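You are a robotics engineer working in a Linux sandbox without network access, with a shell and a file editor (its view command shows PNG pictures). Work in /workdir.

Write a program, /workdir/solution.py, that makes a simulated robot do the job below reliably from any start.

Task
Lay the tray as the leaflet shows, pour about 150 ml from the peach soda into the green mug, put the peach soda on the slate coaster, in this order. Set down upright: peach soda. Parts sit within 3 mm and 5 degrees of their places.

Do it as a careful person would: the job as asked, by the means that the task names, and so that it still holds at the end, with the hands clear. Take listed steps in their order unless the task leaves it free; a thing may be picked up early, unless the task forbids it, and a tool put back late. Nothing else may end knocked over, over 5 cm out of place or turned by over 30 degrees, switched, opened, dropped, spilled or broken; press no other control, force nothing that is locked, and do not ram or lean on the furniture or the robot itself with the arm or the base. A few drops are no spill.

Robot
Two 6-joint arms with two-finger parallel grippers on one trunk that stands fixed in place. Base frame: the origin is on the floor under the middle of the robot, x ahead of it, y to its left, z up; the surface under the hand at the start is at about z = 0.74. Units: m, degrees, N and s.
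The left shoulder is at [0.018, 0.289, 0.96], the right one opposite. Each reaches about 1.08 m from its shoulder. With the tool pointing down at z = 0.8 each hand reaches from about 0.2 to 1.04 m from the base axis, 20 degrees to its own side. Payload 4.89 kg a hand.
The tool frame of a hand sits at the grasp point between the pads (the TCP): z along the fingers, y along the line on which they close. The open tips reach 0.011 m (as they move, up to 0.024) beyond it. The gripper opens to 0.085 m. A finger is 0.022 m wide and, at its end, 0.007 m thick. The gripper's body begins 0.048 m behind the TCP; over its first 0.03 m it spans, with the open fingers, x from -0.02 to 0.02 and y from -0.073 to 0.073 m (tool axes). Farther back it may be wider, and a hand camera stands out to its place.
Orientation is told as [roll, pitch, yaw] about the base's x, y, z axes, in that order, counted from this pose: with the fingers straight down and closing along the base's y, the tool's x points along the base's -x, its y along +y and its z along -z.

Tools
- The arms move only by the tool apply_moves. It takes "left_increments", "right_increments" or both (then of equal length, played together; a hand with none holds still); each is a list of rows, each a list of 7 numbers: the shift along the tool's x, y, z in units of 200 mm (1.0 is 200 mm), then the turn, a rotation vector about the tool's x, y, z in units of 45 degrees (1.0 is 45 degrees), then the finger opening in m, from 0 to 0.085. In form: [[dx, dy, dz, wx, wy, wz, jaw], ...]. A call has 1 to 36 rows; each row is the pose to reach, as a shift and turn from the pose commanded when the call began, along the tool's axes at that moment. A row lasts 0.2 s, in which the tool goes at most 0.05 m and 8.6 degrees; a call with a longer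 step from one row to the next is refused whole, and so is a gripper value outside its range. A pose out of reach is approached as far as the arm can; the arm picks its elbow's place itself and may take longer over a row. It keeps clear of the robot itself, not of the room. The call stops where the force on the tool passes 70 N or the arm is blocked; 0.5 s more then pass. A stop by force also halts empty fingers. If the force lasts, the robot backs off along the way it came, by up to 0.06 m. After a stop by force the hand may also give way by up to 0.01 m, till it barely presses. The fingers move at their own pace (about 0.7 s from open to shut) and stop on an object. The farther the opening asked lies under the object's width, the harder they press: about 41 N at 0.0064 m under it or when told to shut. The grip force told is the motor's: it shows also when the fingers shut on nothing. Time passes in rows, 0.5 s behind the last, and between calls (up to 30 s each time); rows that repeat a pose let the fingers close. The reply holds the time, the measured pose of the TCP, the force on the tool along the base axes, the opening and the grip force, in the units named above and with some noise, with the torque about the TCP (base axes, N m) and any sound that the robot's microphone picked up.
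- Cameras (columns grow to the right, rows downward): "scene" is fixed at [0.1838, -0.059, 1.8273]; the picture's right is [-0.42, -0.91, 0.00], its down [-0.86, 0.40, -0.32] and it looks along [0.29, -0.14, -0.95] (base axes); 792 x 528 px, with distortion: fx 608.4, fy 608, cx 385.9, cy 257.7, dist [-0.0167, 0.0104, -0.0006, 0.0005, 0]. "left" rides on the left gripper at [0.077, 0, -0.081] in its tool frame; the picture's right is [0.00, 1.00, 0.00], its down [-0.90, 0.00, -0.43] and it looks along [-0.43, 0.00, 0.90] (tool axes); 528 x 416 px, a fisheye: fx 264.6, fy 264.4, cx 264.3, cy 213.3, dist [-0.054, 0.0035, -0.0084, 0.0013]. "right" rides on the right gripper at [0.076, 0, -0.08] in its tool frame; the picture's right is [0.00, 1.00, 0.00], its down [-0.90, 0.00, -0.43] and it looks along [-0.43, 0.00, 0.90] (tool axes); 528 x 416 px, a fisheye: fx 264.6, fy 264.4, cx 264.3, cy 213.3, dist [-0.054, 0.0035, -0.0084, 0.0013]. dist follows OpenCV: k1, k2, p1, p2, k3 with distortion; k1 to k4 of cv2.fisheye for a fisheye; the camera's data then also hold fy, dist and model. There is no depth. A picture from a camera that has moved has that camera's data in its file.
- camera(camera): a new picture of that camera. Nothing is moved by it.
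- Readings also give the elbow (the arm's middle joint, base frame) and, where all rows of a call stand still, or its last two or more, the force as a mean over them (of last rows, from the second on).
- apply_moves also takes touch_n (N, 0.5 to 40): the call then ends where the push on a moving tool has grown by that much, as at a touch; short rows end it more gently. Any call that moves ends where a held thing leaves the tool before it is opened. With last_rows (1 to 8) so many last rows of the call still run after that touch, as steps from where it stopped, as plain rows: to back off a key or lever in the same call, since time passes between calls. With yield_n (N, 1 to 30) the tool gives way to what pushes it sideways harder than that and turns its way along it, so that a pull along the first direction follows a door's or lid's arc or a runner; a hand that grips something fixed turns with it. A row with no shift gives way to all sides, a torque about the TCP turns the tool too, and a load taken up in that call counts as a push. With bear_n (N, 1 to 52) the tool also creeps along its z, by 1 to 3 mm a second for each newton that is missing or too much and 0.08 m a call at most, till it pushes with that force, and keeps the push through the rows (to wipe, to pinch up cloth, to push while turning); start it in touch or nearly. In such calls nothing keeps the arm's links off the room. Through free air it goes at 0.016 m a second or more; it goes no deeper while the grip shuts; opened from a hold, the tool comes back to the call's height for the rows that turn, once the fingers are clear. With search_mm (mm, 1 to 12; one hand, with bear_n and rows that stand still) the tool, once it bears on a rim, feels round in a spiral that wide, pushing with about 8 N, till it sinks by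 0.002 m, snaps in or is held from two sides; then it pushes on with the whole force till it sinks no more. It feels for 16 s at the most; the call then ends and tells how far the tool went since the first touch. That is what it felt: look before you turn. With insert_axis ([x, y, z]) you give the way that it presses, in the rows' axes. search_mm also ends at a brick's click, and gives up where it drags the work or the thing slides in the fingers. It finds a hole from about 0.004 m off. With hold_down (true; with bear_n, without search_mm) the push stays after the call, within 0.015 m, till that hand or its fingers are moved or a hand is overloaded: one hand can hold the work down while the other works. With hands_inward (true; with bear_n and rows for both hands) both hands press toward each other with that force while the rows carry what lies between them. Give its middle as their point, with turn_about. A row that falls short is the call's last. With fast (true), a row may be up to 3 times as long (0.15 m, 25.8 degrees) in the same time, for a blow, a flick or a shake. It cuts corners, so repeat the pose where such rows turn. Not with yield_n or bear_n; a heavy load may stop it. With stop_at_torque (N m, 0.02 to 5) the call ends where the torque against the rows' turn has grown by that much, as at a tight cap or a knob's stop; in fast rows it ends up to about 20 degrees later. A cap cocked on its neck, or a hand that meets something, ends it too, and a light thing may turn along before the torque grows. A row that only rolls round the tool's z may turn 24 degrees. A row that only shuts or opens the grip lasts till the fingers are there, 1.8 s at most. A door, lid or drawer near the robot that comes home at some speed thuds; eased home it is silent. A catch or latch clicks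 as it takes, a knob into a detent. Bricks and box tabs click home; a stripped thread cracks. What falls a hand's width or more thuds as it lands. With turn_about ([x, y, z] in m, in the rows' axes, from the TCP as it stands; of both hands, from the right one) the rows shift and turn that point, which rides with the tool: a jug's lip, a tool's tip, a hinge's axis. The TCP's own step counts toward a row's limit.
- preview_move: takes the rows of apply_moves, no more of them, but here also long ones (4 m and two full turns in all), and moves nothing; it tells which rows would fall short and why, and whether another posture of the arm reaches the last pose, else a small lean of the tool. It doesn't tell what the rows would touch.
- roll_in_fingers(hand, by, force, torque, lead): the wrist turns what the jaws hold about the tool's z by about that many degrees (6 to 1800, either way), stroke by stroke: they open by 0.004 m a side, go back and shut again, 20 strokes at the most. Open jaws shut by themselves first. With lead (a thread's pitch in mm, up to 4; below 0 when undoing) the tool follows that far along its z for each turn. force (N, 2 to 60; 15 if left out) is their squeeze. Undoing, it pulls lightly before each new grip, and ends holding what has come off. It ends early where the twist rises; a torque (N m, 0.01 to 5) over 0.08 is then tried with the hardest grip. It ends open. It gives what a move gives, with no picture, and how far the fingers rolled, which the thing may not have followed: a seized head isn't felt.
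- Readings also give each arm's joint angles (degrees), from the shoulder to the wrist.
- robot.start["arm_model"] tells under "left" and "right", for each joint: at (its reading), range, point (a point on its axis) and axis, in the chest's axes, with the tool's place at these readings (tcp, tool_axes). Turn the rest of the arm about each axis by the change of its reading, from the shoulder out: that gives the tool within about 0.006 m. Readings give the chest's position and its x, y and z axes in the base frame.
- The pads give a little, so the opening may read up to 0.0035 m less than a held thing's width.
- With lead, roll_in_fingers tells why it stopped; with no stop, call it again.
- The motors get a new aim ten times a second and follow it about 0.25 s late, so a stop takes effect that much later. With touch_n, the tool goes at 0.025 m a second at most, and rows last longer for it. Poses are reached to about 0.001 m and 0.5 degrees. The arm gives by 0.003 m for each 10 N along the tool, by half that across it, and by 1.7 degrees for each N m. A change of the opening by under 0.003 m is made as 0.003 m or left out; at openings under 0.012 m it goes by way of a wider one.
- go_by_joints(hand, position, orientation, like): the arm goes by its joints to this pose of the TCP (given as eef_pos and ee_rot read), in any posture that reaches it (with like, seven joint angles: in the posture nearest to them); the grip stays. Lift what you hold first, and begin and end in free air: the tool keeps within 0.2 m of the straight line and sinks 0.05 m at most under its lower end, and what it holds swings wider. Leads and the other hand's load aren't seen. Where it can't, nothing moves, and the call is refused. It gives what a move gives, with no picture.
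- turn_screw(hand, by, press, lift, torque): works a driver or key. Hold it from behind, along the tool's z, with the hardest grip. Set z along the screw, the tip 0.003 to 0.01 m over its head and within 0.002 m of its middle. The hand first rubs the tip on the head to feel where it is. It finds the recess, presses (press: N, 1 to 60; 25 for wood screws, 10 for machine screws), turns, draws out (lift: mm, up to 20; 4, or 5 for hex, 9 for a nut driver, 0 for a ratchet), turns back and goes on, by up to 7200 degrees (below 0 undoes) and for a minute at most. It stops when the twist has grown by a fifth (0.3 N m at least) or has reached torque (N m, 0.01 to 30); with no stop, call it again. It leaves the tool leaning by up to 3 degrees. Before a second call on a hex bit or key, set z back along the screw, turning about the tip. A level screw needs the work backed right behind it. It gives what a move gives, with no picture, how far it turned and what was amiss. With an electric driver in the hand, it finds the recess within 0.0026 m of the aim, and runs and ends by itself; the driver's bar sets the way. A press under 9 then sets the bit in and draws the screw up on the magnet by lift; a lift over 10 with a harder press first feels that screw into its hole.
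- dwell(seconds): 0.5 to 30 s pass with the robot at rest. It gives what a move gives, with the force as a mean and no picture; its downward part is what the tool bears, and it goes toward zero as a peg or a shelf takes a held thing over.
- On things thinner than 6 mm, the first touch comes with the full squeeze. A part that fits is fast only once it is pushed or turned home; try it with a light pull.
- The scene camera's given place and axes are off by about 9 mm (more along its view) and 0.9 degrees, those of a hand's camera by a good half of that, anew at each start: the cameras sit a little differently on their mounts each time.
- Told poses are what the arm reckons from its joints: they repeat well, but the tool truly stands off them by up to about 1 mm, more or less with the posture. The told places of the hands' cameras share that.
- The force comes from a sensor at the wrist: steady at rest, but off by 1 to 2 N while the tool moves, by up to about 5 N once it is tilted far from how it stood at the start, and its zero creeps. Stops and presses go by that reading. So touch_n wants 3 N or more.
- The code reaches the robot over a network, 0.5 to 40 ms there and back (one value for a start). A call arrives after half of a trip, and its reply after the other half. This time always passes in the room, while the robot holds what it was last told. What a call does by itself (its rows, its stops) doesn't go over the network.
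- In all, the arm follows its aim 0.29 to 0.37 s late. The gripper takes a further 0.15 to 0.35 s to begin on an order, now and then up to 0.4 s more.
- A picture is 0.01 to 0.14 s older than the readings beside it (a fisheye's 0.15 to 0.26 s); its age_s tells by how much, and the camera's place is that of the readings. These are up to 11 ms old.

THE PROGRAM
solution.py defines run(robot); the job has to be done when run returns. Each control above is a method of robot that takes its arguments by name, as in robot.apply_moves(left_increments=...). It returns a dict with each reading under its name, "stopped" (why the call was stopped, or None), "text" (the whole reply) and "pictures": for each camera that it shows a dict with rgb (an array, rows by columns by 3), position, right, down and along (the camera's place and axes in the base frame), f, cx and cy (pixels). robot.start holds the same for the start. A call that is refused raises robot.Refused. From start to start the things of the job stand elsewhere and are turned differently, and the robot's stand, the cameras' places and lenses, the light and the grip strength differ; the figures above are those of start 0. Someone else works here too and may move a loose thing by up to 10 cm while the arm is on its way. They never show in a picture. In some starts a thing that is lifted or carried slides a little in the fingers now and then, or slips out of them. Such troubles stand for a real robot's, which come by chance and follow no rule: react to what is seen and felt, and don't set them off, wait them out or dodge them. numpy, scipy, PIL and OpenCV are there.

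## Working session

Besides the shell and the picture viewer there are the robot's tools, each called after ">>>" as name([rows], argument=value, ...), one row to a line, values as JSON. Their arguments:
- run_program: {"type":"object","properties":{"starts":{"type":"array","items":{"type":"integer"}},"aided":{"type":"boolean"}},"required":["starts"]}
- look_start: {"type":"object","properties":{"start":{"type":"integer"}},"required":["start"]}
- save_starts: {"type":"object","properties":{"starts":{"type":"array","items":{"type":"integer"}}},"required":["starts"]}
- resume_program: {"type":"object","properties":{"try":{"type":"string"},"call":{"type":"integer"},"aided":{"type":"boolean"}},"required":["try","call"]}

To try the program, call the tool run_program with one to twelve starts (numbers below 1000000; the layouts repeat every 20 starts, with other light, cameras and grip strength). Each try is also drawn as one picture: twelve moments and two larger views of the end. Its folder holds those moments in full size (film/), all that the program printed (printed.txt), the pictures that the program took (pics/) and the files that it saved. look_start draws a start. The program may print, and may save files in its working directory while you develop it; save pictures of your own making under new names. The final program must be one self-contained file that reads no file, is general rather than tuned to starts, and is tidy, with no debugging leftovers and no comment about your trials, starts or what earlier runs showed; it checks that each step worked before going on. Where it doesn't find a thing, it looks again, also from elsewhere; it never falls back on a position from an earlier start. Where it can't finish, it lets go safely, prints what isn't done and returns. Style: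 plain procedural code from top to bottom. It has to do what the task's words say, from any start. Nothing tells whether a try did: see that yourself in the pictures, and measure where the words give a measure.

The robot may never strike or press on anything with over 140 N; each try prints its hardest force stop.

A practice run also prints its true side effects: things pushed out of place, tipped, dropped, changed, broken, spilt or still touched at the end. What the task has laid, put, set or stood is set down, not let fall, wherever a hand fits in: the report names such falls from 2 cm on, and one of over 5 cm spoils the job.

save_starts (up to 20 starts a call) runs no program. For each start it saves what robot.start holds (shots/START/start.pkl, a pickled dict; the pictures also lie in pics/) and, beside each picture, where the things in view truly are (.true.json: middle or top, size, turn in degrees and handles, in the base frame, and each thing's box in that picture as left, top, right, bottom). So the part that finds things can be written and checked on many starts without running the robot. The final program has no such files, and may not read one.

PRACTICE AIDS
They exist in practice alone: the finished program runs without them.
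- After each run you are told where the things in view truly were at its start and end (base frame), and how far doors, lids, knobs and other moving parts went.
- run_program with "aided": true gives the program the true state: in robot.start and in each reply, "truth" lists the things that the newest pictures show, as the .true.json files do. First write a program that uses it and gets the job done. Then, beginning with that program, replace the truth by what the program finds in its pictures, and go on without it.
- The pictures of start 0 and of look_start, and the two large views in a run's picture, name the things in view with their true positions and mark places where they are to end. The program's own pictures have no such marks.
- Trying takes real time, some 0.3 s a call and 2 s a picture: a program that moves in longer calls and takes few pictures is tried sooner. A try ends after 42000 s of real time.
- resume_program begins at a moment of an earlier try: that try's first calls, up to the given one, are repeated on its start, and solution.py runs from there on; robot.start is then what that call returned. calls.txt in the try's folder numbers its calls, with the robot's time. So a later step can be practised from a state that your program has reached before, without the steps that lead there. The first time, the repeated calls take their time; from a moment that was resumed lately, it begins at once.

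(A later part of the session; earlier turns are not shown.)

```bash
cd /workdir/dev; wc -l p*_*.py; ls; ls ../runs | tail -30
```

```text
  180 p1_base.py
   67 p2_cam.py
  159 p3_edges.py
  297 p4_find.py
  187 p5_arm.py
  131 p6_look.py
  417 p7_lay.py
  119 p8_pour.py
   49 p9_run.py
 1606 total
a.png
b.png
bak1
bak2
build.sh
c.png
cal.pkl
cal0.pkl
cal0.py
dropper.py
dry.py
e1.py
ed.py
foam.py
geo.py
hooks.py
lib.py
m0.png
m1.png
m2.png
m3.png
m4.png
meas0.py
mont.py
o0
o1
p1_base.py
p2_cam.py
p3.bak
p3_edges.py
p4_find.py
p5_arm.py
p6_look.py
p7_lay.py
p8_pour.py
p9_run.py
pm.py
slipdata.py
t1.py
t2.py
t3.py
t4.py
t5.py
t_cal.py
t_cal2.py
t_cal3.py
t_err.py
t_find.py
t_hand.py
t_leaf.py
t_lev.py
t_load.py
t_low.py
t_mug.py
t_out.py
t_plan.py
t_pour.py
t_surv.py
t_tune.py
x1.py
x2.py
x3.py
x4.py
x5.py
x6.py
x7.py
x8.py
x9.py
xdev.py
xlib.py
013_start50
013_start51
013_start52
013_start53
013_start54
013_start55
013_start56
013_start57
013_start58
013_start59
013_start68
014_start60
014_start61
014_start62
014_start63
014_start64
014_start65
014_start66
014_start67
015_start8
016_start69
016_start70
016_start71
016_start72
016_start73
016_start74
016_start75
016_start76
016_start77
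016_start88
```

```bash
cd /workdir/dev; cat p1_base.py p2_cam.py p3_edges.py
```

```text
"""Lay the drinks tray, pour 150 ml of peach soda into the mug and put the bottle on the coaster.

The leaflet asks for: a cork saucer in each recess; the mug on the left saucer with its handle to the
left and the olive pot on the right one; the lime slice on the far side of the mug's rim; the lid on
the pot; straw, stirrer and olive pick in the left, middle and right socket.

A pose of a hand is six numbers: x, y, z of the TCP, then yaw (about the vertical), lean (fingertips
swung forward about the closing line) and tip (about the level line along the yaw), in degrees.
"""
from collections import namedtuple

import cv2
import numpy as np
from scipy.optimize import least_squares
from scipy.spatial.distance import cdist
from scipy.spatial.transform import Rotation

HANDS, SIDE, OTHER = ("left", "right"), {"left": 1.0, "right": -1.0}, {"left": "right", "right": "left"}
ARM_BASE, UPPER_ARM, FOREARM = np.array([0.06, 0.42, 0.96]), 0.425, 0.392
WRIST_ASIDE, WRIST_LINK, HAND_LENGTH = 0.1333, 0.0997, 0.242
X, Y, UP = np.eye(3)
FINGERS_DOWN = np.diag([-1.0, 1.0, -1.0])
WIDE = 0.085
TABLE = 0.74

# Sizes of the things in m. Heights count from a thing's foot; places on the tray are in its own axes.
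TRAY_HALF, TRAY_WALL, TRAY_FLOOR = (0.09, 0.16), 0.024, 0.014
RECESSES, RECESS_FLOOR = {"left saucer": (-0.017, 0.072), "right saucer": (-0.017, -0.072)}, 0.009
SOCKETS = {"straw": (0.061, 0.13), "stirrer": (0.061, 0.0), "pick": (0.061, -0.13)}
SOCKET_TOP, SOCKET_FLOOR, SOCKET_RADIUS = 0.041, 0.015, 0.0077

state = {}


# ---------------------------------------------------------------- geometry

def turn(axis, degrees):
    """Rotation matrix (or matrices) about an axis."""
    return Rotation.from_rotvec(np.multiply.outer(np.radians(degrees), axis)).as_matrix()


def heading(degrees):
    angle = np.radians(degrees)
    return np.stack([np.cos(angle), np.sin(angle), 0 * angle], -1)


def bearing(vector):
    return np.degrees(np.arctan2(vector[..., 1], vector[..., 0]))


def wrap(degrees, period=360.0):
    return (degrees + period / 2) % period - period / 2


def norm(vector):
    return np.linalg.norm(vector, axis=-1)


def unit(vector):
    return vector / (norm(vector)[..., None] + 1e-12)


def pose_at(point, yaw=0.0, lean=0.0, tip=0.0):
    return np.array([*point, yaw, lean, tip], float)


def shifted(pose, shift):
    return pose + np.r_[shift, 0.0, 0.0, 0.0]


def tool_axes(pose):
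    return turn(UP, pose[..., 3]) @ turn(X, pose[..., 5]) @ turn(Y, -pose[..., 4]) @ FINGERS_DOWN


def fingertip(opening):
    """How far the fingertips reach beyond the TCP at an opening."""
    return float(np.interp(opening, [0.0, 0.02, 0.04, 0.06, 0.075, 0.085],
                           [0.024, 0.024, 0.0225, 0.019, 0.0148, 0.011]))


def pose_of(point, axes):
    yaw, tip, pitch = Rotation.from_matrix(axes @ FINGERS_DOWN).as_euler("ZXY", degrees=True)
    return pose_at(point, yaw, -pitch, tip)


def combined(outer, inner):
    """A place is a point and axes. This is the place that inner, given in outer's axes, has in the room."""
    return outer[0] + outer[1] @ inner[0], outer[1] @ inner[1]


def relative(outer, place):
    return (place[0] - outer[0]) @ outer[1], outer[1].T @ place[1]


def tilt_of(place):
    return np.degrees(np.arccos(np.clip(place[1][2, 2], -1, 1)))


def is_lying(place):
    return tilt_of(place) > 45


def arm_base(hand):
    return ARM_BASE * [1, SIDE[hand], 1]


def arm_heading(hand, wrist):
    """The direction in which the arm points when its wrist is at a place."""
    out = (wrist - arm_base(hand))[..., :2]
    return bearing(out) + SIDE[hand] * np.degrees(np.arcsin(np.minimum(WRIST_ASIDE / norm(out), 1)))


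# ---------------------------------------------------------------- moving

def reading(hand, name):
    return np.array(state["reply"][f"{hand}_{name}"], float)


def measured(hand):
    angles = reading(hand, "ee_rot")
    return reading(hand, "eef_pos"), Rotation.from_euler("xyz", angles, degrees=True).as_matrix() @ FINGERS_DOWN


def current_pose(hand):
    point, axes = measured(hand)
    pose, facing = pose_of(point, axes), arm_heading(hand, point - HAND_LENGTH * axes[:, 2])
    pose[3] = facing + wrap(pose[3] - facing)
    return pose


def sample_path(corners, step, swing, eased=False):
    """Poses along straight legs, no farther apart than step (m) and swing (degrees)."""
    poses = []
    for a, b in zip(corners[:-1], corners[1:]):
        rows = max(norm(b[:3] - a[:3]) / step, norm(b[3:] - a[3:]) / swing)
        if rows < 1e-6:
            continue
        count = int(np.ceil(rows * np.pi / 2 + 1 if eased else rows))
        part = np.arange(1, count + 1) / count
        poses.extend(a + np.outer((1 - np.cos(np.pi * part)) / 2 if eased else part, b - a))
    return np.array(poses or [corners[-1]])


def move(hand, corners, step=0.04, swing=7.5, rest=0, eased=False, **options):
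    """Go through the poses in straight legs. Returns why the move was stopped, or None."""
    poses = sample_path([current_pose(hand), *corners], step, swing, eased)
    goals = list(zip(poses[:, :3], tool_axes(poses)))
    goals += goals[-1:] * rest
    while goals:
        start, rows, last = measured(hand), [], np.zeros(6)
        while goals and len(rows) < 36:
            point, axes = relative(start, goals[0])
            aim = np.r_[point, Rotation.from_matrix(axes).as_rotvec(degrees=True)]
            if rows and norm(aim[3:]) > 150:
                break
            excess = max(norm(aim[:3] - last[:3]) / 0.049, norm(aim[3:] - last[3:]) / 8.5, 1.0)
            last = last + (aim - last) / excess
            rows.append([*map(float, last[:3] / 0.2), *map(float, last[3:] / 45), state["jaw"][hand]])
            if excess == 1.0 or len(rows) == 36:
                goals.pop(0)
        state["reply"] = state["robot"].apply_moves(**{f"{hand}_increments": rows}, **options)
        if state["reply"]["stopped"]:
            return state["reply"]["stopped"]
    return None


def go(hand, corners, **options):
    """A move that has to arrive."""
    stopped = move(hand, corners, **options)
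    if stopped or norm(measured(hand)[0] - corners[-1][:3]) > 0.008:
        raise RuntimeError(f"the {hand} hand did not get where it was sent ({stopped or 'out of reach'})")


def set_jaw(hand, opening):
    state["jaw"][hand] = float(np.clip(opening, 0.0, WIDE))
    rows = [[0.0] * 6 + [state["jaw"][hand]]] * 2
    state["reply"] = state["robot"].apply_moves(**{f"{hand}_increments": rows})
    return float(reading(hand, "opening"))


# ---------------------------------------------------------------- cameras

def make_view(hand, picture):
    """A hand camera's picture, white-balanced on the table, with the data to map it into the room."""
    u, _, vt = np.linalg.svd(np.array([picture["right"], picture["down"], picture["along"]], float).T)
    image = cv2.GaussianBlur(np.asarray(picture["rgb"], np.float32), (0, 0), 0.7)
    pixels = image[20:300:2, 60:-60:2].reshape(-1, 3)
    light = pixels.mean(1)
    plain = (light > 0.6 * np.percentile(light, 90)) & (np.ptp(pixels, axis=1) < 0.4 * light)
    white = np.median(pixels[plain], 0) if plain.sum() > 300 else np.full(3, np.percentile(light, 90), np.float32)
    return {"hand": hand, "image": image / white, "told": (np.array(picture["position"], float), u @ vt),
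            "focal": np.array([picture["f"], picture["fy"]]), "centre": np.array([picture["cx"], picture["cy"]]),
            "dist": np.array(picture["dist"], float), "tool": measured(hand),
            "opening": float(reading(hand, "opening")), "masks": {}}


def take_view(hand):
    reply = state["robot"].camera(camera=hand)
    return make_view(hand, reply["pictures"][hand])


def camera_pose(view, mount=None):
    """Place and axes of the camera, corrected by how it sits on its mount."""
    mount = state["mount"][view["hand"]] if mount is None else mount
    place, axes = view["told"]
    return place + axes @ mount[:3], axes @ Rotation.from_rotvec(mount[3:]).as_matrix()


def lens(view, angle):
    k, square = view["dist"], angle * angle
    return 1 + square * (k[0] + square * (k[1] + square * (k[2] + square * k[3])))


def project(view, points, mount=None):
    eye, axes = camera_pose(view, mount)
    local = (points - eye) @ axes
    angle = np.minimum(np.arctan2(norm(local[..., :2]), local[..., 2]), 1.5)
    return view["centre"] + view["focal"] * unit(local[..., :2]) * (angle * lens(view, angle))[..., None]


def sample(image, pixels, how=cv2.INTER_LINEAR):
    """Values of an image at a two-dimensional array of pixel places."""
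    return cv2.remap(image, pixels.astype(np.float32), None, how)


def open_mask(view):
    """1 where the picture shows the room, 0 on the gripper and outside the lens's circle."""
    if "open" not in view["masks"]:
        mask = np.zeros(view["image"].shape[:2], np.uint8)
        cv2.circle(mask, tuple(int(v) for v in view["centre"]), int(view["focal"][0]), 1, -1)
        half, (point, axes) = view["opening"] / 2, view["tool"]
        tip = fingertip(view["opening"])
        finger = [(0.011, half, tip), (0.011, half + 0.008, tip), (0.011, half, tip - 0.04),
                  (0.011, half + 0.02, tip - 0.04)]
        linkage = [(0.02, half + 0.002, tip - 0.037), (0.015, half + 0.032, tip - 0.045),
                   (0.02, 0.0, -0.085), (0.02, 0.07, -0.085)]
        palm = [(0.02, 0.0, -0.05), (0.02, 0.03, -0.05), (0.038, 0.0, -0.075), (0.038, 0.04, -0.075)]
        for part in (finger, linkage, palm):
            for side in (-1, 1):
                corners = np.array([(sign * x, side * y, z) for x, y, z in part for sign in (-1, 1)])
                hull = cv2.convexHull(project(view, point + corners @ axes.T).astype(np.int32))
                cv2.fillConvexPoly(mask, hull, 0)
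        mask[[0, -1]] = 0
        view["masks"]["open"] = cv2.erode(mask, np.ones((9, 9), np.uint8)).astype(np.float32)
    return view["masks"]["open"]


# ---------------------------------------------------------------- fitting outlines to edges
# An outline is an array of edge points in a thing's own axes. Each point holds its place, its tangent,
# its outward direction and a mix of red, green and blue that is higher inside the edge than outside
# (ANY stands for any change of colour).

WARM, LIGHT, ANY = np.array([1.0, 0.0, -1.0]), np.full(3, 1 / 3), np.zeros(3)
RED, GREEN, PEEL = np.array([1.0, -1.2, 0.0]), np.array([-0.8, 1.3, -0.5]), np.array([-0.7, 1.0, -0.5])


def edge_points(place, tangent, outward, mix):
    return np.stack(np.broadcast_arrays(place, tangent, outward, mix), 1)


def circle_edge(centre, radius, mix, count=48):
    outward = heading(np.arange(count) * 360 / count)
    return edge_points(centre + radius * outward, np.cross(UP, outward), outward, mix)


def rim_edge(eye, radius, height, mix, count=48):
    """The top edge of a flat cylinder, where it stands out against what lies below."""
    edge = circle_edge(height * UP, radius, mix, count)
    return edge[edge[:, 2] @ eye < radius]


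def box_edge(eye, half, height, mix):
    """The top edges of a flat box, where they stand out against what lies below."""
    sides = []
    for outward, away, length in ((X, *half), (-X, *half), (Y, *half[::-1]), (-Y, *half[::-1])):
        if eye @ outward < away:
            tangent = np.cross(UP, outward)
            along = np.outer(np.linspace(0.005 - length, length - 0.005, int(length * 200)), tangent)
            sides.append(edge_points(outward * away + along + height * UP, tangent, outward, mix))
    return np.concatenate(sides)


def shaft_edge(eye, radius, low, high, mix, count=12):
    """The two flanks of an upright cylinder."""
    spread = np.degrees(np.arccos(min(radius / norm(eye[:2]), 1.0)))
    levels = np.outer(np.linspace(low, high, count), UP)
    return np.concatenate([edge_points(levels + radius * outward, UP, outward, mix)
                           for outward in heading(bearing(eye) + np.array([-spread, spread]))])


def tray_outline(eye):
    rings = [circle_edge(np.r_[spot, SOCKET_TOP], SOCKET_RADIUS, -WARM, 16) for spot in SOCKETS.values()]
    return np.concatenate([box_edge(eye, np.subtract(TRAY_HALF, 0.0002), TRAY_WALL, WARM), *rings])


def pads_outline(eye):
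    """The edges of the wide open pads, in the tool's axes."""
    steps, tip, parts = np.linspace(0, 1, 12)[:, None], fingertip(WIDE), []
    for side in (-Y, Y):
        face = side * WIDE / 2 + tip * UP
        parts += [edge_points(face - 0.011 * X - (0.004 + 0.026 * steps) * UP, UP, -side, -LIGHT),
                  edge_points(face - 0.001 * UP + (0.014 * steps - 0.008) * X, X, -side, -LIGHT),
                  edge_points(face - 0.001 * UP + 0.0084 * X + (0.002 + 0.003 * steps) * side, Y, UP, -LIGHT)]
    return np.concatenate(parts)


def match_edges(view, outline, place, reach, mount=None):
    """Search across an outline for the picture's edges, up to reach pixels away.

    Returns the outline's points that met an edge, those edges' pixels and normals, and how many
    points were in view.
    """
    point, axes = place
    edge = outline((camera_pose(view, mount)[0] - point) @ axes)
    spots, tangents, outwards = point + edge[:, 0] @ axes.T, edge[:, 1] @ axes.T, edge[:, 2] @ axes.T
    pixels = project(view, spots, mount)
    normals = unit(project(view, spots + 1e-4 * tangents, mount) - pixels)[:, ::-1] * [1, -1]
    normals *= np.sign(((project(view, spots + 1e-4 * outwards, mount) - pixels) * normals).sum(1))[:, None]
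    steps = np.arange(-reach - 1.5, reach + 1.6, 0.5)
    colours = sample(view["image"], pixels[:, None] + steps[:, None] * normals[:, None], cv2.INTER_CUBIC)
    change, mix = colours[:, :-4] - colours[:, 4:], edge[:, None, 3]
    drop = np.where(norm(mix) > 0, (change * mix).sum(2), 0.7 * norm(change))
    before, here, after, steps = drop[:, :-2], drop[:, 1:-1], drop[:, 2:], steps[3:-3]
    peaks = np.where((here >= before) & (here > after), here, 0.0)
    best = np.arange(len(edge)), np.argmax(peaks * (1 - 0.5 * (steps / reach) ** 2), 1)
    curve = np.minimum(before[best] - 2 * here[best] + after[best], -1e-6)
    offsets = steps[best[1]] + 0.25 * (before[best] - after[best]) / curve
    in_view = sample(open_mask(view), pixels[None])[0] > 0.9
    met = in_view & (peaks[best] > 0.045)
    return edge[met, 0], (pixels + offsets[:, None] * normals)[met], normals[met], int(in_view.sum())


def edge_errors(view, match, place, mount=None):
    points, pixels, normals, _ = match
    return ((project(view, place[0] + points @ place[1].T, mount) - pixels) * normals).sum(1)


def nudged(place, change, pivot=None):
    """A place (point, axes) after a shift and a small turn about pivot."""
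    pivot = place[0] if pivot is None else pivot
    spin = Rotation.from_rotvec(change[3:]).as_matrix()
    return pivot + spin @ (place[0] - pivot) + change[:3], spin @ place[1]


ON_TABLE = np.diag([0.02, 0.02, 0.0, 0.0, 0.0, 0.3])


def fit_outline(outline, place, views, freedom=ON_TABLE, reaches=(8, 4, 2.5), pivot=None):
    """Move a thing's place till its outline lies on the edges in the views.

    The columns of freedom are the likely changes of place (shift, turn). Returns the place and the
    share of the outline in view that lies on an edge.
    """
    freedom = freedom[:, norm(freedom.T) > 0]
    amounts = np.zeros(freedom.shape[1])

    def errors(trial):
        there = nudged(place, freedom @ trial, pivot)
        return np.concatenate([edge_errors(view, match, there) for view, match in zip(views, matches)])

    def misfit(trial):
        gaps = errors(trial)
        return np.r_[gaps / (1 + (4 * gaps / reach) ** 2) ** 0.35, trial]

    for reach in reaches:
        matches = [match_edges(view, outline, nudged(place, freedom @ amounts, pivot), reach) for view in views]
        amounts = least_squares(misfit, amounts, max_nfev=25).x
    in_view = sum(match[3] for match in matches)
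    return nudged(place, freedom @ amounts, pivot), np.sum(np.abs(errors(amounts)) < 0.9) / max(in_view, 12)


def search_outline(outline, place, views, freedom, reaches=(8, 4, 2.5), pivot=None):
    """Fit an outline from guesses ever farther from a place, till one fits well. Returns the best."""
    best = fit_outline(outline, place, views, freedom, reaches, pivot)
    for change in np.concatenate([size * freedom.T[norm(freedom.T) > 0.002] for size in (1, -1, 2, -2)]):
        if best[1] < 0.68:
            trial = fit_outline(outline, nudged(place, change, pivot), views, freedom, reaches, pivot)
            best = trial if trial[1] > best[1] + 0.05 else best
    return best


def calibrate(hand, views, tray):
    """Find how a hand's camera sits on its mount from views of the tray and the pads. Returns the tray and the fit."""
    values = np.r_[state["mount"][hand], 0.0, 0.0, 0.0]
    likely = np.array([0.01, 0.01, 0.02, 0.015, 0.015, 0.015, 0.03, 0.03, 0.1])
    trays = [(view, tray_outline, None) for view in views]
    pads = [(dict(view, masks={"open": np.ones_like(open_mask(view))}), pads_outline, view["tool"]) for view in views]

    def tray_at(trial):
        return nudged(tray, np.r_[trial[6:8], 0.0, 0.0, 0.0, trial[8]])

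    def errors(trial):
        return np.concatenate([edge_errors(view, match, place or tray_at(trial), trial[:6])
                               for (view, _, place), match in zip(targets, matches)])

    for reach, targets in ((20, trays), (10, trays), (7, trays + pads), (4, trays + pads), (2.5, trays + pads)):
        matches = [match_edges(view, outline, place or tray_at(values), reach, values[:6])
                   for view, outline, place in targets]
        values = least_squares(lambda trial: np.r_[errors(trial), 0.3 * trial / likely], values,
                               loss="cauchy", f_scale=reach / 6, x_scale=likely, max_nfev=30).x
    state["mount"][hand] = values[:6]
    for view in views:
        view["masks"].pop("open")
    return fit_outline(tray_outline, tray_at(values), views, reaches=(2.5,))
```

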